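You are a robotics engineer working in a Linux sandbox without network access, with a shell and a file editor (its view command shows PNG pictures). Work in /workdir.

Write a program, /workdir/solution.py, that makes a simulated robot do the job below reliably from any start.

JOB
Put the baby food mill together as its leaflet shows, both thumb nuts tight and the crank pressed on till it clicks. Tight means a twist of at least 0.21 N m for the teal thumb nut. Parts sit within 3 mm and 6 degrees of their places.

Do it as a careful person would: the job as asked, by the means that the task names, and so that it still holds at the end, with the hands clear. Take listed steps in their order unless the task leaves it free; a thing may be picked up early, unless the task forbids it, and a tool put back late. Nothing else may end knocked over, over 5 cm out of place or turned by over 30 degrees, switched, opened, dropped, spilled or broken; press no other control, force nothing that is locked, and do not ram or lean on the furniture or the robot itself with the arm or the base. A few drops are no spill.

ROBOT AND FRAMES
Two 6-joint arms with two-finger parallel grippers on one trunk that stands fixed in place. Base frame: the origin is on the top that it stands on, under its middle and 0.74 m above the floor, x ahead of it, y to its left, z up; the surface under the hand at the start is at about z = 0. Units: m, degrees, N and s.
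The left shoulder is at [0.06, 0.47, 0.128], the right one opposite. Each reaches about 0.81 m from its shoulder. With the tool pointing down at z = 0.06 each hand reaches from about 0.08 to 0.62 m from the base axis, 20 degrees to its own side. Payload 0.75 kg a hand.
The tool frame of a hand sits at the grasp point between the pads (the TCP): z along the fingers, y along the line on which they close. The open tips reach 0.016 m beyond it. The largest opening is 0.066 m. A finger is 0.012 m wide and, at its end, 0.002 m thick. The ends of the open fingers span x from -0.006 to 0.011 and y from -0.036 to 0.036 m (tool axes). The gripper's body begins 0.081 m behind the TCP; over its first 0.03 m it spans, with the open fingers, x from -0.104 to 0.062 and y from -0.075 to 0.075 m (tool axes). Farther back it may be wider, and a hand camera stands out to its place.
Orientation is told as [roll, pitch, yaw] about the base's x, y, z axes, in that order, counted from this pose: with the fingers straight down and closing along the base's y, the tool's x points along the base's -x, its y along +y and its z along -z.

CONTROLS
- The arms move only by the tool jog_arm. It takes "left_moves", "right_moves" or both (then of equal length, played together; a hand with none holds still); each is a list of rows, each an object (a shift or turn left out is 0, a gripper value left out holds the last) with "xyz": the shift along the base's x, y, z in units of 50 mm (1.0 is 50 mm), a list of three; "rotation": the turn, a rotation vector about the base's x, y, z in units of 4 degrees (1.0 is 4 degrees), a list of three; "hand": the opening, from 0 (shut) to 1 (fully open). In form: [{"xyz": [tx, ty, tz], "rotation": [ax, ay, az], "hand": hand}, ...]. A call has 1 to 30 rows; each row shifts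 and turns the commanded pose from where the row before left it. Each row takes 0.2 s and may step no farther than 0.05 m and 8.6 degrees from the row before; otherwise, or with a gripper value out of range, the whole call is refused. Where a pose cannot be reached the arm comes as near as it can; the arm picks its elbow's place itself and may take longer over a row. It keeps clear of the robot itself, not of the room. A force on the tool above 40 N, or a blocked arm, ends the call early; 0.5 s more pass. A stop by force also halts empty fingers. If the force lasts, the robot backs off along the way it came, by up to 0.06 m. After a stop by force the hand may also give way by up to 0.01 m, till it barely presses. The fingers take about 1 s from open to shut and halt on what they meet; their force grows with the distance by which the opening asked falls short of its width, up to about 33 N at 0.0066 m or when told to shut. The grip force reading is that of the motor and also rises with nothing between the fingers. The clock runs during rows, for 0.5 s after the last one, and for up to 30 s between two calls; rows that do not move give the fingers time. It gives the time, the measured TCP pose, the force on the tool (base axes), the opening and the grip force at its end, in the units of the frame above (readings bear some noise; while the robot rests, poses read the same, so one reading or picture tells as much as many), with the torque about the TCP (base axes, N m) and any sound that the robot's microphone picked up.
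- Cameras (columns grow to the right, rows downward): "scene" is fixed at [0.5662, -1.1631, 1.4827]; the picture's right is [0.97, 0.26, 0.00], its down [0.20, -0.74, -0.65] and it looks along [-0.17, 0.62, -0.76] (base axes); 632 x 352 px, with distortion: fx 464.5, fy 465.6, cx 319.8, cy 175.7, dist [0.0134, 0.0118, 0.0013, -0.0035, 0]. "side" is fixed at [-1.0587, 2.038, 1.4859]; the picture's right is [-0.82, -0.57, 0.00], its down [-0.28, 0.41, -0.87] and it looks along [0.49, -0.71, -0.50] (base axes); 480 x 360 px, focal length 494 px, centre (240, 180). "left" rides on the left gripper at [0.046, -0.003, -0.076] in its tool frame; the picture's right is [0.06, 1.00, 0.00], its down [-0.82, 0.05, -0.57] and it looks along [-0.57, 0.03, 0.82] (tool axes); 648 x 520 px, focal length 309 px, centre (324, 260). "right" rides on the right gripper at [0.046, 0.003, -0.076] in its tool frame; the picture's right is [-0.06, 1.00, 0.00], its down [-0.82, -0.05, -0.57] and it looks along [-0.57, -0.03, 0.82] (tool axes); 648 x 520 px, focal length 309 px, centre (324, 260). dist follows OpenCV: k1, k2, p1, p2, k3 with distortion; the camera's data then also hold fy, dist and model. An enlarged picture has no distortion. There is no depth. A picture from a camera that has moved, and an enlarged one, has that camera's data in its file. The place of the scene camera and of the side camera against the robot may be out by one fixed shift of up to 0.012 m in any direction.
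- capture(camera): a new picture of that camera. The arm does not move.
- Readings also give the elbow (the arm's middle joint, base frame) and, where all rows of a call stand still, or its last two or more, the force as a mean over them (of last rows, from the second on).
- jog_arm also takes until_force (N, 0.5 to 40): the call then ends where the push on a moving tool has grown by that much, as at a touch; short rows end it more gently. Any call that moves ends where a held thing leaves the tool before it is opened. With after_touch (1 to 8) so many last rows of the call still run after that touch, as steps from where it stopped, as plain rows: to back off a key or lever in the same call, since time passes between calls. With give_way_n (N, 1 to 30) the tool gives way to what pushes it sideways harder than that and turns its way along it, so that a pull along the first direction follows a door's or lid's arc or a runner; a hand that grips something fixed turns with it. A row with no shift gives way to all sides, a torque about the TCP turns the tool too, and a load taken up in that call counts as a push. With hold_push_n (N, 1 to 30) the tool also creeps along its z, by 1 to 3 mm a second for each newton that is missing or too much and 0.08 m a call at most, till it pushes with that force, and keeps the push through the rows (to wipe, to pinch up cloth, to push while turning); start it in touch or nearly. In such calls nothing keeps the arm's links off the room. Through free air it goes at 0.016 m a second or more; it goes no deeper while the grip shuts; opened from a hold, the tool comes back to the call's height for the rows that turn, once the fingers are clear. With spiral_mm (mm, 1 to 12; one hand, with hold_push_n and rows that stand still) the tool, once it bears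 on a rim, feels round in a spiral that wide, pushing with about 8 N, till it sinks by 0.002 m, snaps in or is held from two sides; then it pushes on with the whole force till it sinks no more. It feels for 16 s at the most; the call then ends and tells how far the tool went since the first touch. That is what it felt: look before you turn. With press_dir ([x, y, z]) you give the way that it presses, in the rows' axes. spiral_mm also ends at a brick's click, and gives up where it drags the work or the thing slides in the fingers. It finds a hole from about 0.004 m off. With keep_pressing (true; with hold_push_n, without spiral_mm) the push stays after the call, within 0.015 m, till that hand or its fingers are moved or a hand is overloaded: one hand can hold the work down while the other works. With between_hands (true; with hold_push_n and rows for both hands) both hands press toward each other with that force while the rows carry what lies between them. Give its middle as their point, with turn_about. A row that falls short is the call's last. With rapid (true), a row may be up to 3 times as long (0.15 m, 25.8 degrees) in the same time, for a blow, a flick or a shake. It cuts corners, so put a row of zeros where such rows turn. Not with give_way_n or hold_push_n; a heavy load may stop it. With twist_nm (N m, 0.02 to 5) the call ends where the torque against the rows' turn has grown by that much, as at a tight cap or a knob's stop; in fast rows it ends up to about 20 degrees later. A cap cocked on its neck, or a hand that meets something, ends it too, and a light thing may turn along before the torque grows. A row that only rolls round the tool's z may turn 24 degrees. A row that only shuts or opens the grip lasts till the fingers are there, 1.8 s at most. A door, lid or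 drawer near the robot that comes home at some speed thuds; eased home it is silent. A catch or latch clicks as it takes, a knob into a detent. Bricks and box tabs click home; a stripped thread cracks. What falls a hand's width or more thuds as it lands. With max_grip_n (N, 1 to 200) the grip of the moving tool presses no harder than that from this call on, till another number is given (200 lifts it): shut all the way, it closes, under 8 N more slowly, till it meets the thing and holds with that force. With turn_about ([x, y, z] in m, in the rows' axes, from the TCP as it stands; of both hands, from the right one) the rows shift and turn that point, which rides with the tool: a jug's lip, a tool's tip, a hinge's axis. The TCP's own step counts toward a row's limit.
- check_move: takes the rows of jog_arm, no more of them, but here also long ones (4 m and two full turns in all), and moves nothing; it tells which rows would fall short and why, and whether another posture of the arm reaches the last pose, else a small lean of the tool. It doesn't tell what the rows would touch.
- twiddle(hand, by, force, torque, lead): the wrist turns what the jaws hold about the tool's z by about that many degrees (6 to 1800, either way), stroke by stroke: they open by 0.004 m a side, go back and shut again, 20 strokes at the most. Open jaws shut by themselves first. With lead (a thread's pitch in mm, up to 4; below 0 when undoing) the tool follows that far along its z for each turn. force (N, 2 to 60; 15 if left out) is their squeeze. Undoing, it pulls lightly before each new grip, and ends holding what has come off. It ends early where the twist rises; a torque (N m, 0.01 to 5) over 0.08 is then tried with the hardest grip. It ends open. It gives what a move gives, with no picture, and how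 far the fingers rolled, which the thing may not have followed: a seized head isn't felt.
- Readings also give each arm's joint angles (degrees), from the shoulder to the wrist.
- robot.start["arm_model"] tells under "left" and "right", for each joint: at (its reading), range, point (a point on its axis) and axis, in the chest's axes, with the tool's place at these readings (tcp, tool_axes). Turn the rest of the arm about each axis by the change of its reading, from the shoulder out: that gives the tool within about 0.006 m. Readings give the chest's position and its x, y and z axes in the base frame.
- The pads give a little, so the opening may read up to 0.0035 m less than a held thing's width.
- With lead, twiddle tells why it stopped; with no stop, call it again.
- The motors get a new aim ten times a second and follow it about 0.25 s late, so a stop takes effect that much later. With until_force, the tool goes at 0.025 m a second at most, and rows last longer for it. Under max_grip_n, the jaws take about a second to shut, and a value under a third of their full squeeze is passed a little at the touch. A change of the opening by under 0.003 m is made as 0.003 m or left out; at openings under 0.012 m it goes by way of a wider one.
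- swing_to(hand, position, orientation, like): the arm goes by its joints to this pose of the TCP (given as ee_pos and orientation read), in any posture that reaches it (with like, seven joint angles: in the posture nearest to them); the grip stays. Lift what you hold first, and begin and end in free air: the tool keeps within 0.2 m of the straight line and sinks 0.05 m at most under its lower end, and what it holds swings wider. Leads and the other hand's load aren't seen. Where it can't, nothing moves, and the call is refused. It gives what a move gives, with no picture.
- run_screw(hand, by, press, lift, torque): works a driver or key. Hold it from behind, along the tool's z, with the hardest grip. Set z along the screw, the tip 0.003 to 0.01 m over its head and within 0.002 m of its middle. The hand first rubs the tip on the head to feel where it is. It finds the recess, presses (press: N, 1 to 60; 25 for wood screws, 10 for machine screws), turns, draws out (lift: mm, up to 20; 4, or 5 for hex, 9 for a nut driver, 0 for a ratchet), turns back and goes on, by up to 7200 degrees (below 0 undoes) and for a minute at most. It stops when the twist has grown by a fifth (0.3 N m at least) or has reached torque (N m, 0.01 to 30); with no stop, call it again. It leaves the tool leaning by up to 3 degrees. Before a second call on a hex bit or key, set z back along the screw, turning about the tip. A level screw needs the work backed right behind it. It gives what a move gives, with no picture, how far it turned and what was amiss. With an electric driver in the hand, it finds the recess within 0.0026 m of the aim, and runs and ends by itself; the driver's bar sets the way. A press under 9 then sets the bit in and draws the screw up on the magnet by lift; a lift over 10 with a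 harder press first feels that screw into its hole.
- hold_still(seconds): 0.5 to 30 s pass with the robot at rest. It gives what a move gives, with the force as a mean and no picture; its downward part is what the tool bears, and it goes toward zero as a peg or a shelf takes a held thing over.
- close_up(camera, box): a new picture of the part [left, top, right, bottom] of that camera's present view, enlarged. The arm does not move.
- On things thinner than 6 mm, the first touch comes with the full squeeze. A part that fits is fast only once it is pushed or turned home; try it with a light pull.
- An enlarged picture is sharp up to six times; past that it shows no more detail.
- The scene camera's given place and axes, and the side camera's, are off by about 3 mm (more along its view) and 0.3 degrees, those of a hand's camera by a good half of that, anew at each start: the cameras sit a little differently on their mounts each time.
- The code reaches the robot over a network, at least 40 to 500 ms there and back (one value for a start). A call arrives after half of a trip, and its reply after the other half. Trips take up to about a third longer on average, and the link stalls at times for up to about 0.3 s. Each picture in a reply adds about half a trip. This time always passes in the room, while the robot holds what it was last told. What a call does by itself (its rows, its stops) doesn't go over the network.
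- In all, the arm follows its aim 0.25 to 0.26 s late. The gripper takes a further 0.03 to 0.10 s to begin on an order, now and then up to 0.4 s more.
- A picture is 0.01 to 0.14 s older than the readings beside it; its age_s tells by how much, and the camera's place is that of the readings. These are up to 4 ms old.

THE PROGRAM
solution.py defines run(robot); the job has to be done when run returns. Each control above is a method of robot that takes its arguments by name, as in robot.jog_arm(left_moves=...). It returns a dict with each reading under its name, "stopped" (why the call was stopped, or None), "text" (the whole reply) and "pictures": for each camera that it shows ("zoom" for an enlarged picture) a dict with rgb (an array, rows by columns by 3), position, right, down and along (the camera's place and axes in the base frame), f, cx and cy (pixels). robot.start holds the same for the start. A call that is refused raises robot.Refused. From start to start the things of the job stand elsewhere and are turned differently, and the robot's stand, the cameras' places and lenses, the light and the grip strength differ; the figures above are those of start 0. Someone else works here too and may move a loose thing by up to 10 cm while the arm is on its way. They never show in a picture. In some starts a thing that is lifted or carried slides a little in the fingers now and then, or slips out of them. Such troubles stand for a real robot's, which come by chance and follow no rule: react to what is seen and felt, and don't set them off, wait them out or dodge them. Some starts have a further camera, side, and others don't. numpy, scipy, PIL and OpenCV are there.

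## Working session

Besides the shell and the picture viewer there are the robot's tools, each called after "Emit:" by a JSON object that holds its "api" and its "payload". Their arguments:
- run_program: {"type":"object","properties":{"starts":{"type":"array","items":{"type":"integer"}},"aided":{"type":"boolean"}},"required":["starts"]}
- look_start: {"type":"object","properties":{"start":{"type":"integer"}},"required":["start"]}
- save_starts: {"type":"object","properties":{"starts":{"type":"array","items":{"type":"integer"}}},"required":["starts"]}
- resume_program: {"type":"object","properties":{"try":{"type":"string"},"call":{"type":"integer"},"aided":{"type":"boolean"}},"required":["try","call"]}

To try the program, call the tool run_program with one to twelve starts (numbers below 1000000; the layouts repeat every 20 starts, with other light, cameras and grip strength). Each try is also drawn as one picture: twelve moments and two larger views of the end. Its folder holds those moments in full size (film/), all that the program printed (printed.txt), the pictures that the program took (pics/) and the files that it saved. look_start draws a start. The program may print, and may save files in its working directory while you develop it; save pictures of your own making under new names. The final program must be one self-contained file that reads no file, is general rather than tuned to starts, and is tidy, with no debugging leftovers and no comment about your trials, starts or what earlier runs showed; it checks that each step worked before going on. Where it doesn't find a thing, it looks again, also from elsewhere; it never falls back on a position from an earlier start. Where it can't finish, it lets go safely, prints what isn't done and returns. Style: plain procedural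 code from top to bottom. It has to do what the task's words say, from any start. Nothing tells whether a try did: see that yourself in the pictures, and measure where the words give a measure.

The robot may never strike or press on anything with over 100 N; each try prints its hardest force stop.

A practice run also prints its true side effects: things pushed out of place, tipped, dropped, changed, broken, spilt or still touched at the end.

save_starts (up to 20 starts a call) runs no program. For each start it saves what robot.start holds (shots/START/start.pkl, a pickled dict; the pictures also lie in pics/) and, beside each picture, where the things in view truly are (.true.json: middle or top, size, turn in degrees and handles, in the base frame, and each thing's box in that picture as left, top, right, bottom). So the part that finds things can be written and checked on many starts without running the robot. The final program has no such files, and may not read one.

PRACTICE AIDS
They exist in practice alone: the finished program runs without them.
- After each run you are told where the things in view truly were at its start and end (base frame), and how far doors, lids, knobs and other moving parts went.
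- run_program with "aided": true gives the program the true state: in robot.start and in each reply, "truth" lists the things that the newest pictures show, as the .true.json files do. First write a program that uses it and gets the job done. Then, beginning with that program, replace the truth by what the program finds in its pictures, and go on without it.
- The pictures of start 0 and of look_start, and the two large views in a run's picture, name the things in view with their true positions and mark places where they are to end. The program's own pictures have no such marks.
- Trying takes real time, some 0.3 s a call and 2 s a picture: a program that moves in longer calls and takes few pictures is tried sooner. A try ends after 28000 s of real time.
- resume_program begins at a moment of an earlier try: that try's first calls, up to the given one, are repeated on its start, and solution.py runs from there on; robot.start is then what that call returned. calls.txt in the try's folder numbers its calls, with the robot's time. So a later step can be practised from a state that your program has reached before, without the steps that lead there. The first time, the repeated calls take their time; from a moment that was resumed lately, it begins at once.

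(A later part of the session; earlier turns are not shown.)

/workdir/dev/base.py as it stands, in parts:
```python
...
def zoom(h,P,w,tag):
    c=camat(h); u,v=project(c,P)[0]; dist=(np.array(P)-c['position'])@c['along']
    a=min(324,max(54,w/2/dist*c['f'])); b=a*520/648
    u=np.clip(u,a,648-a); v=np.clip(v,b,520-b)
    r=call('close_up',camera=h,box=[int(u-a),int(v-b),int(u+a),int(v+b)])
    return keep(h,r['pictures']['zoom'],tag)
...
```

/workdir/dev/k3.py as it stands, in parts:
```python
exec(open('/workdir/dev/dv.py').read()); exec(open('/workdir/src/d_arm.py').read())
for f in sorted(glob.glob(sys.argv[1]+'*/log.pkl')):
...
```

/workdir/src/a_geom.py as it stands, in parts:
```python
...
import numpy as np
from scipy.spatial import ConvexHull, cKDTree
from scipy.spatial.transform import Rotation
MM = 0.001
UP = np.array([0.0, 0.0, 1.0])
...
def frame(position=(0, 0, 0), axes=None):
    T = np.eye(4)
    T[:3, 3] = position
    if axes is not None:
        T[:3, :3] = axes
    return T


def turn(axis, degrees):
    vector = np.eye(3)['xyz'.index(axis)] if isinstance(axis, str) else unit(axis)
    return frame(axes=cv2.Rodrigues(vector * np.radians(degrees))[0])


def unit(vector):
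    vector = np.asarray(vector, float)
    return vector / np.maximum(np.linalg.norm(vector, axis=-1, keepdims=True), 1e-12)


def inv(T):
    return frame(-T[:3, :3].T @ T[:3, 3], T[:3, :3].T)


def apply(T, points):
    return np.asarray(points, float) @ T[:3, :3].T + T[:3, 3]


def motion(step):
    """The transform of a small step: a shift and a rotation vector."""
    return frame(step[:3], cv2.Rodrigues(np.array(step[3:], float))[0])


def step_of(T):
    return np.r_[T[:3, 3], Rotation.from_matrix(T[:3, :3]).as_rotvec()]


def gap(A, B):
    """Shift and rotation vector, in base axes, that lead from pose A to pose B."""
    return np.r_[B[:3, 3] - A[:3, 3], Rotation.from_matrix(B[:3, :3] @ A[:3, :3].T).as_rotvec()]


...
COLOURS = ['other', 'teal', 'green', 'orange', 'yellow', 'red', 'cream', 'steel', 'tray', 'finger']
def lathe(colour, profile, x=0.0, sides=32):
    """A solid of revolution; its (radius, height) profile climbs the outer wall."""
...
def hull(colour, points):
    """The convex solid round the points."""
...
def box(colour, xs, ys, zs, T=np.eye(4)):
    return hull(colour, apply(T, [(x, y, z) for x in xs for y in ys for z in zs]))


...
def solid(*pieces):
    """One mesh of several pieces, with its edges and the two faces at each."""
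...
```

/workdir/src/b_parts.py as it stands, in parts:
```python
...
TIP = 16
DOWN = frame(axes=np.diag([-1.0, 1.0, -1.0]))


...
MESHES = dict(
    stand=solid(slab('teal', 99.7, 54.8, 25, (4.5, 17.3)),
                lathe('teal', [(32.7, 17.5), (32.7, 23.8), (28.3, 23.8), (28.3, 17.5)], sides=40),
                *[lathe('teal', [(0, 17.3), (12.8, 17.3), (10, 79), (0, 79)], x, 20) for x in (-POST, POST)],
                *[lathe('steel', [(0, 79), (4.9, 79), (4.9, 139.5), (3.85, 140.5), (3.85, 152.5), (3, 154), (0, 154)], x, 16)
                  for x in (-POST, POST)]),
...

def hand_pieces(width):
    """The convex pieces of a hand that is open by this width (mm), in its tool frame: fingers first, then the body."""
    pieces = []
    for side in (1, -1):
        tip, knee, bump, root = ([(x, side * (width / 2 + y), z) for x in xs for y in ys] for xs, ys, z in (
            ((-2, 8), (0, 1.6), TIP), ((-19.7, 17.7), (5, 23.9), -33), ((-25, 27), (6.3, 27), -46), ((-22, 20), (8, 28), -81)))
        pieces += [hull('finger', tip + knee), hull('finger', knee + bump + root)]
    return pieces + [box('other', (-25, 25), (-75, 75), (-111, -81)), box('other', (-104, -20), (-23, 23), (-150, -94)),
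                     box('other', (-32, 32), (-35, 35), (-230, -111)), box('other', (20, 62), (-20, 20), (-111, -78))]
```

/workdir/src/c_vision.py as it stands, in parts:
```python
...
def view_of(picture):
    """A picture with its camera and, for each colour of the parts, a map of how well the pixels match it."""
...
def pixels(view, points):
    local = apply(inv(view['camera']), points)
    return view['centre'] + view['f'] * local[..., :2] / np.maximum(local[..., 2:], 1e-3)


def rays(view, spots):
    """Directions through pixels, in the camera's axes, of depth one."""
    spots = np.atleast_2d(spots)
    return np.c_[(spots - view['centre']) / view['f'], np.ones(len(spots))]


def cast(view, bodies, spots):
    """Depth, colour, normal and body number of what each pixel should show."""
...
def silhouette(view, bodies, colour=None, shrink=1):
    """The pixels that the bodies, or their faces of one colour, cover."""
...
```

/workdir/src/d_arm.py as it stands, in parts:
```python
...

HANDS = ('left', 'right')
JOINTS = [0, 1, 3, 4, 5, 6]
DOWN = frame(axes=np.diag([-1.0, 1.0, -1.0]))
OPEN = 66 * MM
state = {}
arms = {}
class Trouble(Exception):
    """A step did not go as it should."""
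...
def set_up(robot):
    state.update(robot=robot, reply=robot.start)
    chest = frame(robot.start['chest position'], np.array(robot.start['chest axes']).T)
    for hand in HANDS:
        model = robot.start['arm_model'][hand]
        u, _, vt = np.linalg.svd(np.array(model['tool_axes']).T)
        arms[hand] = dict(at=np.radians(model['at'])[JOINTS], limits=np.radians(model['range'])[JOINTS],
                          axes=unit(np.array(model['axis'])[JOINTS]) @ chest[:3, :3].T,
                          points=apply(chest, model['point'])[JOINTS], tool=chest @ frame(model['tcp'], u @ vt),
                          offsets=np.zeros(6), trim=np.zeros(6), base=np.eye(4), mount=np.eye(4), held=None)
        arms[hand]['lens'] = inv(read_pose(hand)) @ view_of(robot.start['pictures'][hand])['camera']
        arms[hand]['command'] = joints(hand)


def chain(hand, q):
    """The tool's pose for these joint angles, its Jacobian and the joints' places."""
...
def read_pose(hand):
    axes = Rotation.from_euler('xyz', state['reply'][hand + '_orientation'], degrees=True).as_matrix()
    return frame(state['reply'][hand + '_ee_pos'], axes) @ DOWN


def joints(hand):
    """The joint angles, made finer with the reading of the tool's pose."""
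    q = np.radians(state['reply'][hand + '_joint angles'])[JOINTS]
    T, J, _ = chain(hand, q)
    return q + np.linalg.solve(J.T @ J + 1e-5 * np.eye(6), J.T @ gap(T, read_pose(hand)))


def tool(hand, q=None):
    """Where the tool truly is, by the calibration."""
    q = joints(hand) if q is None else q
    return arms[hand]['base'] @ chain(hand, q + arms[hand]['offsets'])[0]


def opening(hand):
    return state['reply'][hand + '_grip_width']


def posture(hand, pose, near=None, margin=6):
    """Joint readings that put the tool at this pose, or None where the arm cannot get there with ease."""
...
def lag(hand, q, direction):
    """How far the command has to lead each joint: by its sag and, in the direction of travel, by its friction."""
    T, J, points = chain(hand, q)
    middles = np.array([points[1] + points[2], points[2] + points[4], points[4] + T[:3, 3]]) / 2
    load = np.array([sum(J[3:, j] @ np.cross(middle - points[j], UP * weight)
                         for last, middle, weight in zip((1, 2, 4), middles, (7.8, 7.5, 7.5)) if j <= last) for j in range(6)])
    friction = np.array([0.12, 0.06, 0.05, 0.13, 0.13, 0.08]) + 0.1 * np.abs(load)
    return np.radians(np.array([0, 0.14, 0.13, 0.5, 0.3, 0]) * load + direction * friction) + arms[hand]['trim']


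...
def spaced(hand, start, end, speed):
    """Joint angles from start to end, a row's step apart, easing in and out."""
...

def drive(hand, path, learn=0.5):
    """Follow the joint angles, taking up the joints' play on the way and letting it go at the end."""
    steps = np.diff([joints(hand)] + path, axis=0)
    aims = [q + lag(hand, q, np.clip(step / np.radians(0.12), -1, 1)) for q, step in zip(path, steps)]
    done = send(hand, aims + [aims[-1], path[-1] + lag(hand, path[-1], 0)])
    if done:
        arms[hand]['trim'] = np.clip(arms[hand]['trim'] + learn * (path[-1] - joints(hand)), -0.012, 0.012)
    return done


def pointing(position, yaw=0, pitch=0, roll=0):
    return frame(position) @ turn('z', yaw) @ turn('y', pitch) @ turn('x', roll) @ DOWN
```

View /workdir/dev/m.png

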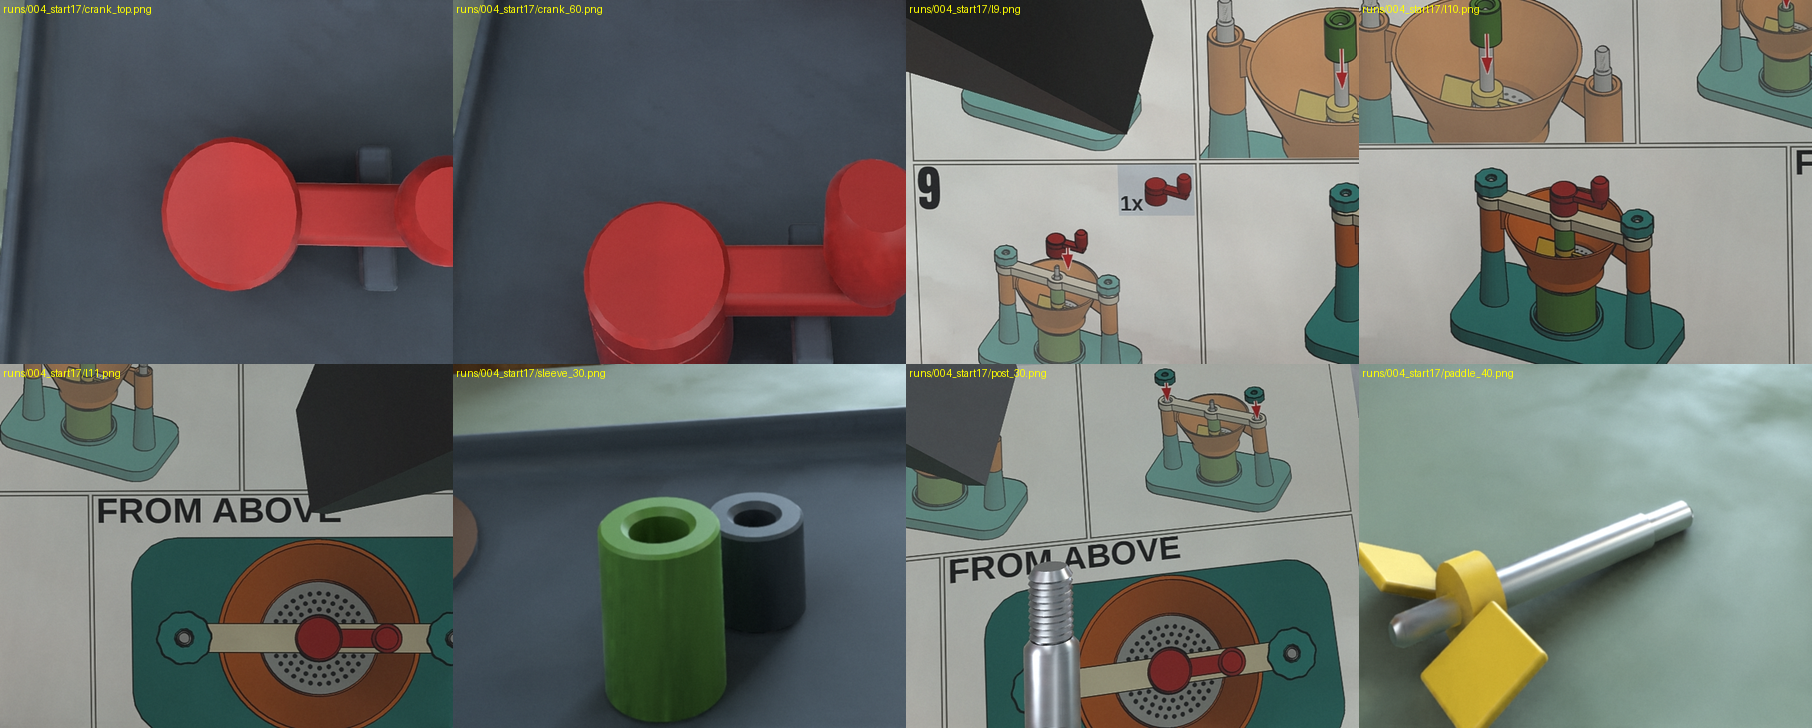

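```bash
cd /workdir; cat >> src/a_geom.py <<'E'


def cloud_of(mesh, spacing=3 * MM):
    """Points all over the surface of a mesh."""
    points = []
    for a, b, c in mesh['points'][mesh['faces']]:
        count = int(max(np.linalg.norm(b - a), np.linalg.norm(c - a)) / spacing) + 1
        u, v = np.mgrid[:count + 1, :count + 1].reshape(2, -1, 1) / count
        points.append((a + u * (b - a) + v * (c - a))[(u + v)[:, 0] < 1.001])
    points = np.vstack(points)
    return points[np.unique(np.round(points / spacing), axis=0, return_index=True)[1]]


def shell_of(points, margin):
    """The corners and planes of the convex hull, with the room to be left round it."""
    shell = ConvexHull(points)
    return points[shell.vertices], np.unique(np.round(shell.equations, 5), axis=0), margin
E
sed -i 's/from scipy.spatial import ConvexHull, cKDTree/from scipy.optimize import least_squares\nfrom scipy.spatial import ConvexHull/; 1i from functools import lru_cache\nfrom itertools import product\n' src/a_geom.py
python - <<'E'
s=open('/workdir/src/b_parts.py').read()
i=s.index('def hand_pieces')
s=s[:i].rstrip()+'''
TRAY_RIM = [box('tray', (-130, 130), (111 * s, 115 * s), (0, 10)) for s in (-1, 1)] + [
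    box('tray', (126 * s, 130 * s), (-115, 115), (0, 10)) for s in (-1, 1)]
MESHES.update({'left tray': solid(*TRAY_RIM, box('tray', (-76, -54), (40, 46), (4, 20))),
               'right tray': solid(*TRAY_RIM, box('tray', (63, 77), (-62, -48), (4, 20)))})
TRAY_FLOOR = 4 * MM

# For each kind: its colour, whether it is round, and the ways (in its own axes) that may point down as it lies about.
KINDS = dict(
    stand=('teal', False, [(0, 0, -1)]),
    cup=('green', True, [(0, 0, -1), (1, 0, 0), (0, 0, 1)]),
    hopper=('orange', False, [(0, 0, -1), (0, 1, -0.4), (0, 0, 1)]),
    sieve=('cream', True, [(0, 0, -1), (14, 0, 24)]),
    paddle=('yellow', False, [(0, 0, -1), (0, 1, 0.12), (0, 1, -1.43), (1, 0.3, 0.4), (1, 0, -5)]),
    sleeve=('green', True, [(0, 0, -1), (1, 0, 0)]),
    bridge=('cream', False, [(0, 0, -1), (0, 1, 0)]),
    nut=('teal', True, [(0, 0, -1), (1, 0, 0)]),
    crank=('red', False, [(0, 0, -1), (0.12, 1, 0), (0.12, -1, 0), (-0.5, 0, 1), (0.6, 0, -1)]))


@lru_cache(None)
def cloud(kind):
    return cloud_of(MESHES[kind])


def resting(kind, down):
    """The pose of a part that lies over the origin with this way of its own pointing down."""
    T = frame(axes=Rotation.align_vectors([-UP], [unit(down)])[0].as_matrix())
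    points = apply(T, MESHES[kind]['points'])
    return frame(-np.r_[(points.min(0) + points.max(0))[:2] / 2, points[:, 2].min()]) @ T


def middle(kind, pose):
    points = MESHES[kind]['points']
    return apply(pose, (points.min(0) + points.max(0)) / 2)


def extent(kind):
    return np.linalg.norm(np.ptp(MESHES[kind]['points'], axis=0))


@lru_cache(None)
def hand_model(width):
    """A hand that is open by this many whole millimetres, in its tool frame: its meshes and its convex shells."""
    blades, roots = [], []
    for side in (1, -1):
        tip, knee, bump, root = ([(x, side * (width / 2 + y), z) for x in xs for y in ys] for xs, ys, z in (
            ((-2, 8), (0, 1.6), TIP), ((-19.7, 17.7), (5, 23.9), -33), ((-25, 27), (6.3, 27), -46), ((-22, 20), (8, 28), -81)))
        blades.append(hull('finger', tip + knee))
        roots.append(hull('finger', knee + bump + root))
    body = [box('other', (-25, 25), (-75, 75), (-111, -81)), box('other', (-104, -20), (-23, 23), (-150, -94)),
            box('other', (-32, 32), (-35, 35), (-230, -111)), box('other', (20, 62), (-20, 20), (-111, -78))]
    shells = [shell_of(piece[0] * MM, margin * MM) for group, margin in ((blades, 0), (roots, 2), (body, 5)) for piece in group]
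    return dict(blades=solid(*blades), fingers=solid(*blades, *roots), whole=solid(*blades, *roots, *body), shells=shells)


@lru_cache(None)
def hand_cloud():
    return cloud_of(hand_model(66)['whole'], 12 * MM)
'''
open('/workdir/src/b_parts.py','w').write(s)

s=open('/workdir/src/d_arm.py').read()
s=s.replace("DOWN = frame(axes=np.diag([-1.0, 1.0, -1.0]))\n","")
s=s.replace("HANDS = ('left', 'right')\n","HANDS = ('left', 'right')\nSIDE = {'left': 1, 'right': -1}\nOTHER = {'left': 'right', 'right': 'left'}\n")
s=s.replace('''def joints(hand):
    """The joint angles, made finer with the reading of the tool's pose."""
    q = np.radians(state['reply'][hand + '_joint angles'])[JOINTS]
    T, J, _ = chain(hand, q)
    return q + np.linalg.solve(J.T @ J + 1e-5 * np.eye(6), J.T @ gap(T, read_pose(hand)))''','''def joints(hand, read=None):
    """The joint angles, made finer with a reading of the tool's pose."""
    q = np.radians(state['reply'][hand + '_joint angles'])[JOINTS]
    T, J, _ = chain(hand, q)
    return q + np.linalg.solve(J.T @ J + 1e-5 * np.eye(6), J.T @ gap(T, read_pose(hand) if read is None else read))''')
s=s.replace("return state['reply'][hand + '_grip_width']","return int(round(state['reply'][hand + '_grip_width'] / MM))")
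s=s.replace("OPEN = 66 * MM","OPEN = 66")
s=s.replace("middle - points[j]","centre - points[j]").replace("for last, middle, weight in zip((1, 2, 4), middles,","for last, centre, weight in zip((1, 2, 4), centres,").replace("    middles = np","    centres = np")
s=s.replace("learn=0.5","learn=0.3")
s+='''

def grip(hand, width, force=200):
    call('jog_arm', **{hand + '_moves': [{'hand': min(width / OPEN, 1)}]}, max_grip_n=force)
'''
open('/workdir/src/d_arm.py','w').write(s)
E
cat > src/e_room.py <<'E'


# ---------------------------------------------------------------- keeping clear

# The stand's pose and the parts on it, the things that lie about, and how far ahead the hands may go.
world = dict(stand=None, fitted=[], loose=[], trays=[], far=0.46)


def mill(pose=None):
    """The stand and what has been put on it, as kinds and poses."""
    pose = world['stand'] if pose is None else pose
    return [] if pose is None else [(kind, pose @ seat) for kind, seat in [('stand', np.eye(4))] + world['fitted']]


def bodies(things):
    return [(MESHES[kind], pose) for kind, pose in things]


def lying(but=None):
    return [(thing['kind'], thing['pose']) for thing in world['loose'] if thing is not but]


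@lru_cache(None)
def trunk():
    """Points on the robot's mast and on the feet of its arms."""
    drums = [(np.zeros(3), 45, 600)] + [(arms[hand]['points'][0] * (1, 1, 0), r, h) for hand in HANDS for r, h in ((110, 20), (65, 170))]
    return np.vstack([at + cloud_of(solid(lathe('other', [(0, 0), (r, 0), (r, h), (0, h)], sides=16)), 12 * MM) for at, r, h in drums])


def obstacles(hand, but=None):
    """Points on all that this hand has to keep clear of."""
    other = OTHER[hand]
    places = chain(other, joints(other))[2]
    forearm = np.linspace(places[2], places[4], 20)[:, None] + 0.04 * np.r_[np.eye(3), -np.eye(3)]
    return np.vstack([trunk(), apply(tool(other), hand_cloud()), forearm.reshape(-1, 3)]
                     + [apply(pose, cloud(kind)) for kind, pose in mill() + lying(but) + world['trays']])


def floor(points):
    """The height of the table or tray under each point."""
    height = np.zeros(len(points))
    for _, pose in world['trays']:
        height[np.all(np.abs(apply(inv(pose), points)[:, :2]) < (0.130, 0.115), 1)] = TRAY_FLOOR
    return height


def room_ahead(points):
    """How far the points stay short of the leaflet and of whatever else stands behind the work."""
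    room = world['far'] - points[:, 0]
    if world['stand'] is not None:
        x, y, z = (points - world['stand'][:3, 3]).T
        room = np.where(y > -0.11, np.minimum(0.175 + 0.7 * z - x, room + 0.08 * (y > -0.08)), room)
    return room


def clearance(pose, width, points, load=()):
    """The room round a hand at this pose, and round the shells of its load; 30 mm at the most."""
    local = apply(inv(pose), points)
    local = local[np.linalg.norm(local + (0, 0, 0.05), axis=1) < 0.23]
    least = 0.03
    for corners, planes, margin in hand_model(width)['shells'] + list(load):
        near = local[np.all((local > corners.min(0) - 0.035) & (local < corners.max(0) + 0.035), 1)]
        placed = apply(pose, corners)
        least = min(least, np.min(near @ planes[:, :3].T + planes[:, 3], where=False, initial=1) if not len(near) else
                    (near @ planes[:, :3].T + planes[:, 3]).max(1).min() - margin,
                    np.min(placed[:, 2] - floor(placed)) * 2 - margin, room_ahead(placed).min() - margin)
    return least


def lifted(hand, q, height):
    """Joint angles for the tool higher up, drawn in towards the shoulder as far as the reach demands."""
    pose = tool(hand, q)
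    inward = unit((arms[hand]['points'][1] - pose[:3, 3]) * (1, 1, 0))
    for pull in (0, 0.03, 0.07, 0.12):
        higher = posture(hand, frame(UP * height + inward * pull) @ pose, q, 2)
        if higher is not None:
            return higher
    return q


def travel(hand, goal):
    """Take the arm to these joint angles, over whatever is in the way."""
    start, points, held = joints(hand), obstacles(hand), arms[hand]['held']
    load = [shell_of(apply(held['grip'], MESHES[held['kind']]['points']), 0)] if held else []

    def room(q):
        return clearance(tool(hand, q), opening(hand), points, load)

    first, last = room(start), room(goal)
    best = (-1, None)
    for up, down in sorted(product((0, 0.04, 0.09, 0.15, 0.22), repeat=2), key=sum):
        stops = [start] + [lifted(hand, q, height) for q, height in ((start, up), (goal, down)) if height] + [goal]
        path = [q for a, b in zip(stops, stops[1:]) for q in spaced(hand, a, b, 0.16)]
        spare = 1
        for q in (q for a, b in zip([start] + path, path) for q in ((a + b) / 2, b)):
            away = [np.linalg.norm(gap(tool(hand, q), tool(hand, end)) * (1, 1, 0.3, 0.1, 0.1, 0.1)) for end in (start, goal)]
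            spare = min(spare, room(q) - min(0.02, first + 0.3 * away[0] - 2 * MM, last + 0.3 * away[1] - 2 * MM))
            if spare < best[0]:
                break
        if spare > best[0]:
            best = (spare, path)
        if spare >= 0:
            break
    if best[0] < -0.012:
        raise Trouble(f'the {hand} hand finds no free way')
    if not drive(hand, best[1], learn=0):
        raise Trouble(f'the {hand} hand was stopped on its way')


def park(hand):
    travel(hand, posture(hand, pointing((0.24, 0.36 * SIDE[hand], 0.26), -30 * SIDE[hand])))


def wake(hand):
    """Rise a little by an absolute order, after which the arm's command is known exactly."""
    q = lifted(hand, joints(hand), 0.03)
    pose = chain(hand, q)[0] @ DOWN
    call('swing_to', hand=hand, position=pose[:3, 3].tolist(),
         orientation=Rotation.from_matrix(pose[:3, :3]).as_euler('xyz', degrees=True).tolist())
    arms[hand]['command'] = q


# ---------------------------------------------------------------- looking

def lens(hand):
    """The camera's pose in the tool frame."""
    return arms[hand]['mount'] @ arms[hand]['lens']


def look(hand, point=None, span=None):
    """A view from this hand: all of it, or enlarged to a span round a point."""
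    whole = state['robot'].start['pictures'][hand]
    size = np.array(whole['rgb'].shape[1::-1])
    local = None if point is None else apply(inv(tool(hand) @ lens(hand)), point)
    share = 1 if point is None else max(span / max(local[2], 0.01) * whole['f'] / size[1], 1 / 6)
    if share > 0.8:
        picture = call('capture', camera=hand)['pictures'][hand]
    else:
        half = size * share / 2
        spot = np.clip(size / 2 + whole['f'] * local[:2] / local[2], half, size - half)
        picture = call('close_up', camera=hand, box=np.r_[spot - half, spot + half].round().astype(int).tolist())['pictures']['zoom']
    view = view_of(picture)
    q = joints(hand, view['camera'] @ inv(arms[hand]['lens']))
    view.update(hand=hand, q=q, tool=tool(hand, q), camera=tool(hand, q) @ lens(hand))
    view['hands'] = [(hand_model(opening(hand))['fingers'], view['tool']),
                     (hand_model(opening(OTHER[hand]))['whole'], tool(OTHER[hand]))]
    return view


def vantages(hand, point, distance, ways):
    """Joint angles from which the camera has the point in the free part of its picture.

    Each way is an elevation, a bearing away from the arm's own and a spin about the line of sight, in degrees."""
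    points = obstacles(hand)
    bearing = np.degrees(np.arctan2(*(point - arms[hand]['points'][0])[1::-1]))
    for elevation, swing, spin in ways:
        sight = frame(point) @ turn('z', bearing + swing) @ turn('y', elevation - 90) @ DOWN @ frame((0, 0, -distance))
        pose = sight @ turn('z', spin) @ turn('y', 14) @ frame(-lens(hand)[:3, 3])
        q = posture(hand, pose)
        if q is not None and clearance(pose, opening(hand), points) > 0.02:
            yield q


def face(hand, point, distance, elevations=(80, 68, 56, 45), swings=(0, 30, -30, 60, -60), spin=0):
    """Bring the camera to look at the point. Tells whether it could."""
    ways = [(elevation, swing, spin) for elevation in elevations for swing in swings]
    for q in vantages(hand, np.asarray(point, float), distance, ways):
        travel(hand, q)
        return True
    return False


def on_plane(view, spots, height):
    through = rays(view, spots) @ view['camera'][:3, :3].T
    return view['camera'][:3, 3] + through * (height - view['camera'][2, 3]) / np.minimum(through[:, 2:], -1e-3)


def patches(view, kind, known):
    """Where patches of the kind's colour lie that the known things do not explain, the largest first."""
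    wanted = view['maps'][COLOURS.index(KINDS[kind][0])] > 0.5
    wanted &= cv2.dilate(silhouette(view, bodies(known), KINDS[kind][0]), np.ones((9, 9))) == 0
    _, labels, stats, spots = cv2.connectedComponentsWithStats(cv2.morphologyEx(wanted.astype(np.uint8), cv2.MORPH_CLOSE, np.ones((5, 5))))
    found = []
    for area, spot in sorted(zip(stats[1:, 4], spots[1:].tolist()), reverse=True):
        point = on_plane(view, spot, 0.015)[0]
        area *= (apply(inv(view['camera']), point)[2] / view['f']) ** 2
        if -0.05 < point[0] < 0.62 and abs(point[1]) < 0.62 and 0.008 < area / extent(kind) ** 2 < 1.2:
            found.append(point)
    return found


def recognise(view, kind, point, known, doubt=(3, 6)):
    """The pose in which a part of this kind best explains the picture near the point, with a score up to one.

    doubt is that about its height (mm) and its lean (degrees)."""
    colour, is_round, downs = KINDS[kind]
    mesh, others = MESHES[kind], view['hands'] + bodies(known)
    shrink = int(np.clip(extent(kind) / 40 * view['f'] / np.linalg.norm(view['camera'][:3, 3] - point), 1, 8))
    size = tuple(view['size'] // shrink)
    seen = cv2.resize(view['maps'][COLOURS.index(colour), :size[1] * shrink, :size[0] * shrink], size, interpolation=cv2.INTER_AREA)
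    free = 1.0 - (silhouette(view, view['hands'], None, shrink) | silhouette(view, bodies(known), colour, shrink))
    votes = np.pad(((2 * seen - 1) * free).astype(np.float32), 12)
    guesses = []
    for number, down in enumerate(downs):
        for yaw in range(0, 1 if is_round and not down[0] else 360, 18):
            pose = frame((*point[:2], 2 * MM)) @ turn('z', yaw) @ resting(kind, down)
            mask = silhouette(view, [(mesh, pose)], colour, shrink)
            x, y, w, h = cv2.boundingRect(mask)
            if w:
                fits = cv2.matchTemplate(votes[y:y + h + 24, x:x + w + 24], mask[y:y + h, x:x + w].astype(np.float32), cv2.TM_CCORR)
                _, score, _, shift = cv2.minMaxLoc(fits)
                spot = pixels(view, middle(kind, pose))
                a, b = on_plane(view, [spot, spot + shrink * (np.array(shift) - 12)], middle(kind, pose)[2])
                guesses.append((score, number, frame(b - a) @ pose))
    guesses.sort(key=lambda guess: -guess[0])
    tried, best = [], (0.0, None)
    for score, number, pose in guesses:
        if tried.count(number) < 2 and len(tried) < 6 and score > 0.5 * guesses[0][0]:
            tried.append(number)
            move, share, _ = fit([view], [(mesh, pose)], others, frame(middle(kind, pose)), (8, 8, doubt[0], doubt[1], doubt[1], 15),
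                                 max(4, extent(kind) / MM / 18), 400)
            best = max(best, (share * overlap(view, kind, move @ pose, others), move @ pose), key=lambda pair: pair[0])
    return best


def overlap(view, kind, pose, others):
    """How much of a part's own colour shows where it should, and no more of it just round about; from zero to one."""
    colour = COLOURS.index(KINDS[kind][0])
    flat = pixels(view, apply(pose, MESHES[kind]['points']))
    low, high = flat.min(0) - 0.12 * np.ptp(flat, axis=0), flat.max(0) + 0.12 * np.ptp(flat, axis=0)
    spots = np.stack(np.meshgrid(*np.linspace(np.maximum(low, 0), np.minimum(high, view['size'] - 1), 44).T), -1).reshape(-1, 2)
    spots = spots[np.all((spots >= 0) & (spots <= view['size'] - 1), 1)]
    _, colours, _, owner = cast(view, [(MESHES[kind], pose)] + others, spots)
    seen = view['maps'][colour][tuple(spots.round().astype(int).T[::-1])]
    own = (owner == 0) & (colours == colour)
    return float(seen[own].sum() / max(own.sum() + seen[owner < 0].sum(), 8))
E
cat > src/f_survey.py <<'E'


# ---------------------------------------------------------------- calibration and survey

def find_stand(hand):
    """The first sight of the stand, with a camera whose place is only roughly known."""
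    for x, y in ((0.28, 0.04), (0.28, 0.2), (0.28, -0.12), (0.16, 0.04), (0.38, 0.04)):
        if face(hand, (x, y, 0.03), 0.4, elevations=(66, 56, 46)):
            view = look(hand)
            for point in patches(view, 'stand', [])[:2]:
                score, pose = recognise(view, 'stand', point, [], (20, 6))
                if score > 0.3:
                    return view, pose
    raise Trouble('the stand is not to be seen')


def adjust(sightings):
    """Find the joint offsets, the arms' footings and the stand's place that best agree with all sights of the stand."""
    doubt = np.r_[np.radians([2.5] * 6), [3 * MM] * 3, np.radians([0.3] * 3), [0.5 * MM] * 3, np.radians([0.2] * 3)]
    first = world['stand']

    def misses(x):
        world['stand'] = frame((*(first[:2, 3] + x[36:38] * 0.1), 0)) @ turn('z', np.degrees(np.arctan2(first[1, 0], first[0, 0]) + x[38]))
        for hand, values in zip(HANDS, x[:36].reshape(2, 18) * doubt):
            arms[hand].update(offsets=values[:6], base=motion(values[6:12]), mount=motion(values[12:] + arms[hand]['fingers']))
        return np.concatenate([x] + [weight @ step_of(inv(world['stand']) @ tool(hand, q) @ lens(hand) @ seen)
                                     for hand, q, seen, weight in sightings])

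    misses(least_squares(misses, np.zeros(39), max_nfev=8).x)
    world['far'] = world['stand'][0, 3] + 0.228


def calibrate():
    """Let each hand look at the stand from several sides, and at its own fingertips."""
    sightings = []
    for hand in HANDS:
        shifts = []
        for way in (None, (75, 0, 0), (60, 35, 50), (42, -30, 0), (65, -30, -55), (40, 35, -15), (60, 0, 0)):
            if way is None:
                view, pose = find_stand(hand)
            elif face(hand, middle('stand', world['stand']), 0.3, (way[0], way[0] - 12, way[0] - 22), (way[1], way[1] / 2, 0), way[2]):
                view = look(hand)
                pose = recognise(view, 'stand', middle('stand', world['stand']), [], (8, 3))[1]
            else:
                continue
            move = fit([view], [(hand_model(OPEN)['blades'], view['tool'])], [], view['tool'], (3, 3, 3, 0.1, 0.1, 0.1), 6)[0]
            shifts.append(step_of(inv(view['tool']) @ inv(move) @ view['tool'] @ arms[hand]['mount']))
            arms[hand]['fingers'] = np.r_[np.median(shifts, 0)[:3], 0, 0, 0]
            if pose is None:
                continue
            pose = pose if pose[1, 0] < 0 else pose @ turn('z', 180)
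            move, share, doubt = fit([view], bodies(mill(pose)), view['hands'], pose, (20, 20, 20, 5, 5, 5), 3)
            if share > 0.5:
                doubt += np.diag(np.r_[[0.3 * MM] * 3, np.radians([0.1] * 3)] ** 2)
                sightings.append((hand, view['q'], inv(view['camera']) @ move @ pose, inv_root(doubt)))
                world['stand'] = pose if world['stand'] is None else world['stand']
                adjust(sightings)
        if sum(sighting[0] == hand for sighting in sightings) < 3:
            raise Trouble(f'the {hand} camera does not see the stand well enough')
        park(hand)


def inv_root(doubt):
    return np.linalg.cholesky(np.linalg.inv(doubt)).T


def sweep(hand):
    """Views that together cover this hand's side of the table."""
    for x in (0.13, 0.28, 0.43):
        point = np.array([x, 0.28 * SIDE[hand], 0])
        ahead = -np.degrees(np.arctan2(*(point - arms[hand]['points'][0])[1::-1]))
        if face(hand, point, 0.36, (82, 72, 62), (ahead, ahead / 2, 0)):
            yield look(hand)
E
sed -i "s/mount=np.eye(4), held=None/mount=np.eye(4), fingers=np.zeros(6), held=None/" src/d_arm.py
python - <<'E'
s=open('/workdir/src/e_room.py').read()
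s=s.replace('''        least = min(least, np.min(near @ planes[:, :3].T + planes[:, 3], where=False, initial=1) if not len(near) else
                    (near @ planes[:, :3].T + planes[:, 3]).max(1).min() - margin,
''','''        least = min(least, (near @ planes[:, :3].T + planes[:, 3]).max(1).min(initial=1) - margin,
''')
open('/workdir/src/e_room.py','w').write(s)
E
cat > dev/hook.py <<'E'
# development wrapper: loads the sources and records views
import pickle,glob,os,time
for _f in sorted(glob.glob('/workdir/src/*.py')): exec(compile(open(_f).read(),_f,'exec'))
np.set_printoptions(precision=2,suppress=True,linewidth=170)
def deg(s): return np.r_[s[:3]*1000,np.degrees(s[3:])]
LOG=[]; _n=[0,0]
def log(*a):
    with open('log.txt','a') as f: print(f"[c{_n[1]} v{_n[0]} t{time.process_time():.0f}]",*a,file=f)
_call=call
def call(control,**k):
    r=_call(control,**k); _n[1]+=1
    if control in('capture','close_up'): state['pic']=list(r['pictures'].values())[0]
    else:
        extra=[l for l in r['text'].split('\n') if l and not l.startswith(('left_','right_','clock','chest'))]
        if extra: log(control,*extra)
    return r
_look=look
def look(hand,*a,**k):
    v=_look(hand,*a,**k); _n[0]+=1; v['n']=_n[0]; v['rgb']=state['pic']['rgb']
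    pickle.dump(dict(pic=state['pic'],extra={k:v[k] for k in('hand','q','tool','camera','n')},world=world,arms=arms,reply={k:x for k,x in state['reply'].items() if k!='pictures'}),open(f'v{_n[0]:03d}.pkl','wb'))
    return v
E
cat > solution.py <<'E'
exec(open('/workdir/dev/hook.py').read())
def run(robot):
    set_up(robot)
    for h in HANDS: wake(h)
    for h in HANDS[::-1]: park(h)
    global adjust
    a=adjust
    def adjust(s):
        h,q,seen,w=s[-1]; before=deg(step_of(inv(world['stand'])@tool(h,q)@lens(h)@seen)); a(s)
        log(h,np.degrees(q).round(),'pred',before,'stand',deg(step_of(world['stand']))); state['s']=s
    calibrate()
    for h,q,seen,w in state['s']: log(h,deg(step_of(inv(world['stand'])@tool(h,q)@lens(h)@seen)))
    for h in HANDS: log(h,np.degrees(arms[h]['offsets']),deg(step_of(arms[h]['base'])),deg(step_of(arms[h]['mount'])),deg(arms[h]['fingers']))
    for h in HANDS:
        list(sweep(h)); park(h)
E
```

```text
(no output)
```

Emit:
{"api": "run_program", "payload": {"starts": [1]}}

```text
start 1: the program ran to its end; ended at 88 s after 48 calls; force stops 0; side effects: none; picture: runs/015_start1/film.png
truly, at the start (base frame, m): food mill stand middle [0.295, 0.02, 0.077], turned -90.0 degrees; green catch cup middle [0.277, 0.432, 0.024], turned -123.0 degrees; orange mill hopper middle [0.385, 0.275, 0.033], turned -90.0 degrees; sieve disc middle [0.367, -0.259, 0.013], turned -88.0 degrees; yellow mill paddle middle [0.413, -0.385, 0.038], turned -96.0 degrees; green spacer sleeve middle [0.396, -0.325, 0.016], turned -18.0 degrees; cream mill bridge middle [0.26, -0.235, 0.01], turned -90.0 degrees; teal thumb nut middle [0.106, -0.264, 0.008], turned 98.0 degrees; teal thumb nut middle [0.321, -0.37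, 0.008], turned 167.0 degrees; red mill crank middle [0.22, 0.31, 0.017], turned -161.0 degrees; paddle tray middle [0.335, -0.235, 0.01], turned -90.0 degrees; hopper tray middle [0.335, 0.275, 0.01], turned -90.0 degrees; food mill leaflet middle [0.588, 0.139, 0.133], turned -88.0 degrees
truly, at the end (base frame, m): food mill stand middle [0.295, 0.02, 0.077], turned -90.0 degrees; green catch cup middle [0.277, 0.432, 0.024], turned -123.0 degrees; orange mill hopper middle [0.385, 0.275, 0.033], turned -90.0 degrees; sieve disc middle [0.367, -0.259, 0.013], turned -88.0 degrees; yellow mill paddle middle [0.413, -0.385, 0.038], turned -96.0 degrees; green spacer sleeve middle [0.396, -0.325, 0.016], turned -18.0 degrees; cream mill bridge middle [0.26, -0.235, 0.01], turned -90.0 degrees; teal thumb nut middle [0.106, -0.264, 0.008], turned 98.0 degrees; teal thumb nut middle [0.321, -0.37, 0.008], turned 167.0 degrees; red mill crank middle [0.22, 0.31, 0.017], turned -161.0 degrees; hopper tray middle [0.335, 0.275, 0.01], turned -90.0 degrees; paddle tray middle [0.335, -0.235, 0.01], turned -90.0 degrees; food mill leaflet middle [0.588, 0.139, 0.133], turned -88.0 degrees
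```

```bash
cd /workdir; cat runs/015_start1/log.txt
```

```text
[c3 v0 t1] jog_arm right joints allow a turn about the tool's z of: [170.0, -170.0]
[c4 v0 t1] jog_arm left joints allow a turn about the tool's z of: [170.0, -170.0]
[c5 v0 t1] jog_arm left joints allow a turn about the tool's z of: [170.0, -170.0]
[c6 v1 t1] left [62.  0. 71.  0. 99. -1.] pred [-0.09  0.01  0.14  0.08  0.08  0.01] stand [294.99  22.37   0.     0.     0.   -89.67]
[c7 v1 t1] jog_arm left joints allow a turn about the tool's z of: [170.0, -170.0]
[c8 v2 t2] left [ 62.  32.  30.   2. 117.   0.] pred [-0.46  0.66  0.69 -0.06  0.02 -0.08] stand [297.93  22.9    0.     0.     0.   -88.97]
[c9 v2 t2] jog_arm left joints allow a turn about the tool's z of: [170.0, -170.0]
[c10 v3 t2] left [ 81.  15.  64. -21.  96.   3.] pred [-0.28 -0.7  -0.83  0.1  -0.05  0.  ] stand [298.3   25.09   0.     0.     0.   -89.1 ]
[c11 v3 t2] jog_arm left joints allow a turn about the tool's z of: [110.0, -230.0]
[c12 v4 t3] left [ 38.  -8. 103.  32.  66. -61.] pred [ 0.7   0.11 -0.5  -0.18 -0.12  0.15] stand [298.6   24.95   0.     0.     0.   -89.17]
[c13 v4 t3] jog_arm left joints allow a turn about the tool's z of: [180.0, -160.0]
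[c14 v5 t3] left [46. 17. 59. 23. 99. 11.] pred [ 0.03 -0.49  0.12 -0.05 -0.16  0.02] stand [298.56  24.62   0.     0.     0.   -89.23]
[c15 v5 t3] jog_arm left joints allow a turn about the tool's z of: [260.0, -90.0]
[c16 v6 t3] left [ 88.  -9. 107. -30.  63.  85.] pred [-0.8  -0.58  0.65  0.1   0.22  0.16] stand [298.45  24.89   0.     0.     0.   -89.19]
[c17 v6 t3] jog_arm left joints allow a turn about the tool's z of: [170.0, -170.0]
[c18 v7 t4] left [62.  2. 79.  2. 82.  0.] pred [-0.27 -0.23  0.45 -0.13  0.01 -0.  ] stand [298.46  24.94   0.     0.     0.   -89.19]
[c19 v7 t4] jog_arm left joints allow a turn about the tool's z of: [170.0, -170.0]
[c20 v7 t4] jog_arm right joints allow a turn about the tool's z of: [170.0, -170.0]
[c21 v8 t5] right [ 66.  18.  47.  -0. 106.  -0.] pred [-17.12   3.32   6.95   1.9    2.49  -2.72] stand [285.82  18.82   0.    -0.    -0.   -90.81]
[c22 v8 t5] jog_arm right joints allow a turn about the tool's z of: [170.0, -170.0]
[c23 v9 t5] right [65. 14. 62. -1. 88.  1.] pred [ 0.8  -0.66 -0.74  0.02  0.01 -0.06] stand [286.74  19.46   0.    -0.    -0.   -90.69]
[c24 v9 t5] jog_arm right joints allow a turn about the tool's z of: [170.0, -170.0]
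[c25 v10 t6] right [48. 23. 53. 22. 97.  1.] pred [-0.21  0.35 -0.05 -0.09 -0.14  0.06] stand [287.38  19.39   0.    -0.    -0.   -90.6 ]
[c26 v10 t6] jog_arm right joints allow a turn about the tool's z of: [110.0, -230.0]
[c27 v11 t7] right [ 87.  -2.  97. -29.  63.  60.] pred [-0.8   0.22  1.37  0.06  0.23  0.03] stand [287.42  19.29   0.    -0.    -0.   -90.59]
[c28 v11 t7] jog_arm right joints allow a turn about the tool's z of: [180.0, -160.0]
[c29 v12 t7] right [ 81.  27.  45. -22. 101. -12.] pred [-0.59 -0.19 -0.79  0.16  0.16  0.2 ] stand [287.99  19.07   0.    -0.    -0.   -90.51]
[c30 v12 t8] jog_arm right joints allow a turn about the tool's z of: [250.0, -90.0]
[c31 v13 t8] right [ 42.  -3. 100.  31.  60. -80.] pred [24.23 -1.87 -3.21 -3.76  2.73 -0.17] stand [287.89  18.97   0.    -0.    -0.   -90.53]
[c32 v13 t8] jog_arm right joints allow a turn about the tool's z of: [170.0, -170.0]
[c33 v14 t9] right [66.  8. 72. -2. 81.  2.] pred [-1.54 -0.6   2.72  0.11 -0.34 -0.24] stand [288.27  18.86   0.    -0.    -0.   -90.47]
[c34 v14 t10] jog_arm right joints allow a turn about the tool's z of: [170.0, -170.0]
[c34 v14 t10] left [ 0.31  0.25 -0.49  0.09 -0.02 -0.03]
[c34 v14 t10] left [-0.13  0.08  0.13  0.03  0.06 -0.04]
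[c34 v14 t10] left [ 0.06  0.12 -0.23  0.12  0.05  0.11]
[c34 v14 t10] left [ 0.57  0.02 -0.63 -0.04 -0.04 -0.01]
[c34 v14 t10] left [ 0.17 -0.16 -0.08 -0.02 -0.14 -0.01]
[c34 v14 t10] left [-0.3  -0.34  0.56  0.08  0.14  0.17]
[c34 v14 t10] left [-0.22 -0.2   0.39 -0.11  0.02  0.  ]
[c34 v14 t10] right [ 1.05 -0.59  0.95  0.32 -0.3   0.23]
[c34 v14 t10] right [-0.17 -0.27  1.42  0.26 -0.33 -0.06]
[c34 v14 t10] right [ 0.32 -0.66  0.57  0.4  -0.37  0.76]
[c34 v14 t10] right [ 1.64  0.3   1.35 -0.29 -0.37 -1.12]
[c34 v14 t10] right [-0.9  -0.58  0.37  0.32  0.08 -0.2 ]
[c34 v14 t10] right [14.57  0.13  2.99 -3.25  3.46  0.14]
[c34 v14 t10] right [-1.14 -0.5   2.16  0.06 -0.27 -0.18]
[c34 v14 t10] left [ 1.27 -0.04 -0.13 -2.66  1.29 -0.22] [-0.16 -0.72 -1.57  0.04  0.09 -0.01] [ 0.62  1.07  0.31  0.12 -0.02  0.  ] [0.75 1.29 0.24 0.   0.   0.  ]
[c34 v14 t10] right [-0.54  0.38 -2.15  1.52  4.66 -1.58] [ 0.16  0.72 -5.06  0.02 -0.01  0.01] [-1.36 -2.97  1.09  0.79  0.37 -0.02] [-1.16 -0.85 -0.18  0.    0.    0.  ]
[c35 v14 t10] jog_arm left joints allow a turn about the tool's z of: [240.0, -100.0]
[c37 v15 t10] jog_arm left joints allow a turn about the tool's z of: [210.0, -130.0]
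[c39 v16 t10] jog_arm left joints allow a turn about the tool's z of: [200.0, -140.0]
[c41 v17 t10] jog_arm left joints allow a turn about the tool's z of: [170.0, -170.0]
[c42 v17 t10] jog_arm right joints allow a turn about the tool's z of: [100.0, -240.0]
[c44 v18 t10] jog_arm right joints allow a turn about the tool's z of: [130.0, -210.0]
[c46 v19 t10] jog_arm right joints allow a turn about the tool's z of: [140.0, -200.0]
[c48 v20 t10] jog_arm right joints allow a turn about the tool's z of: [170.0, -170.0]
```

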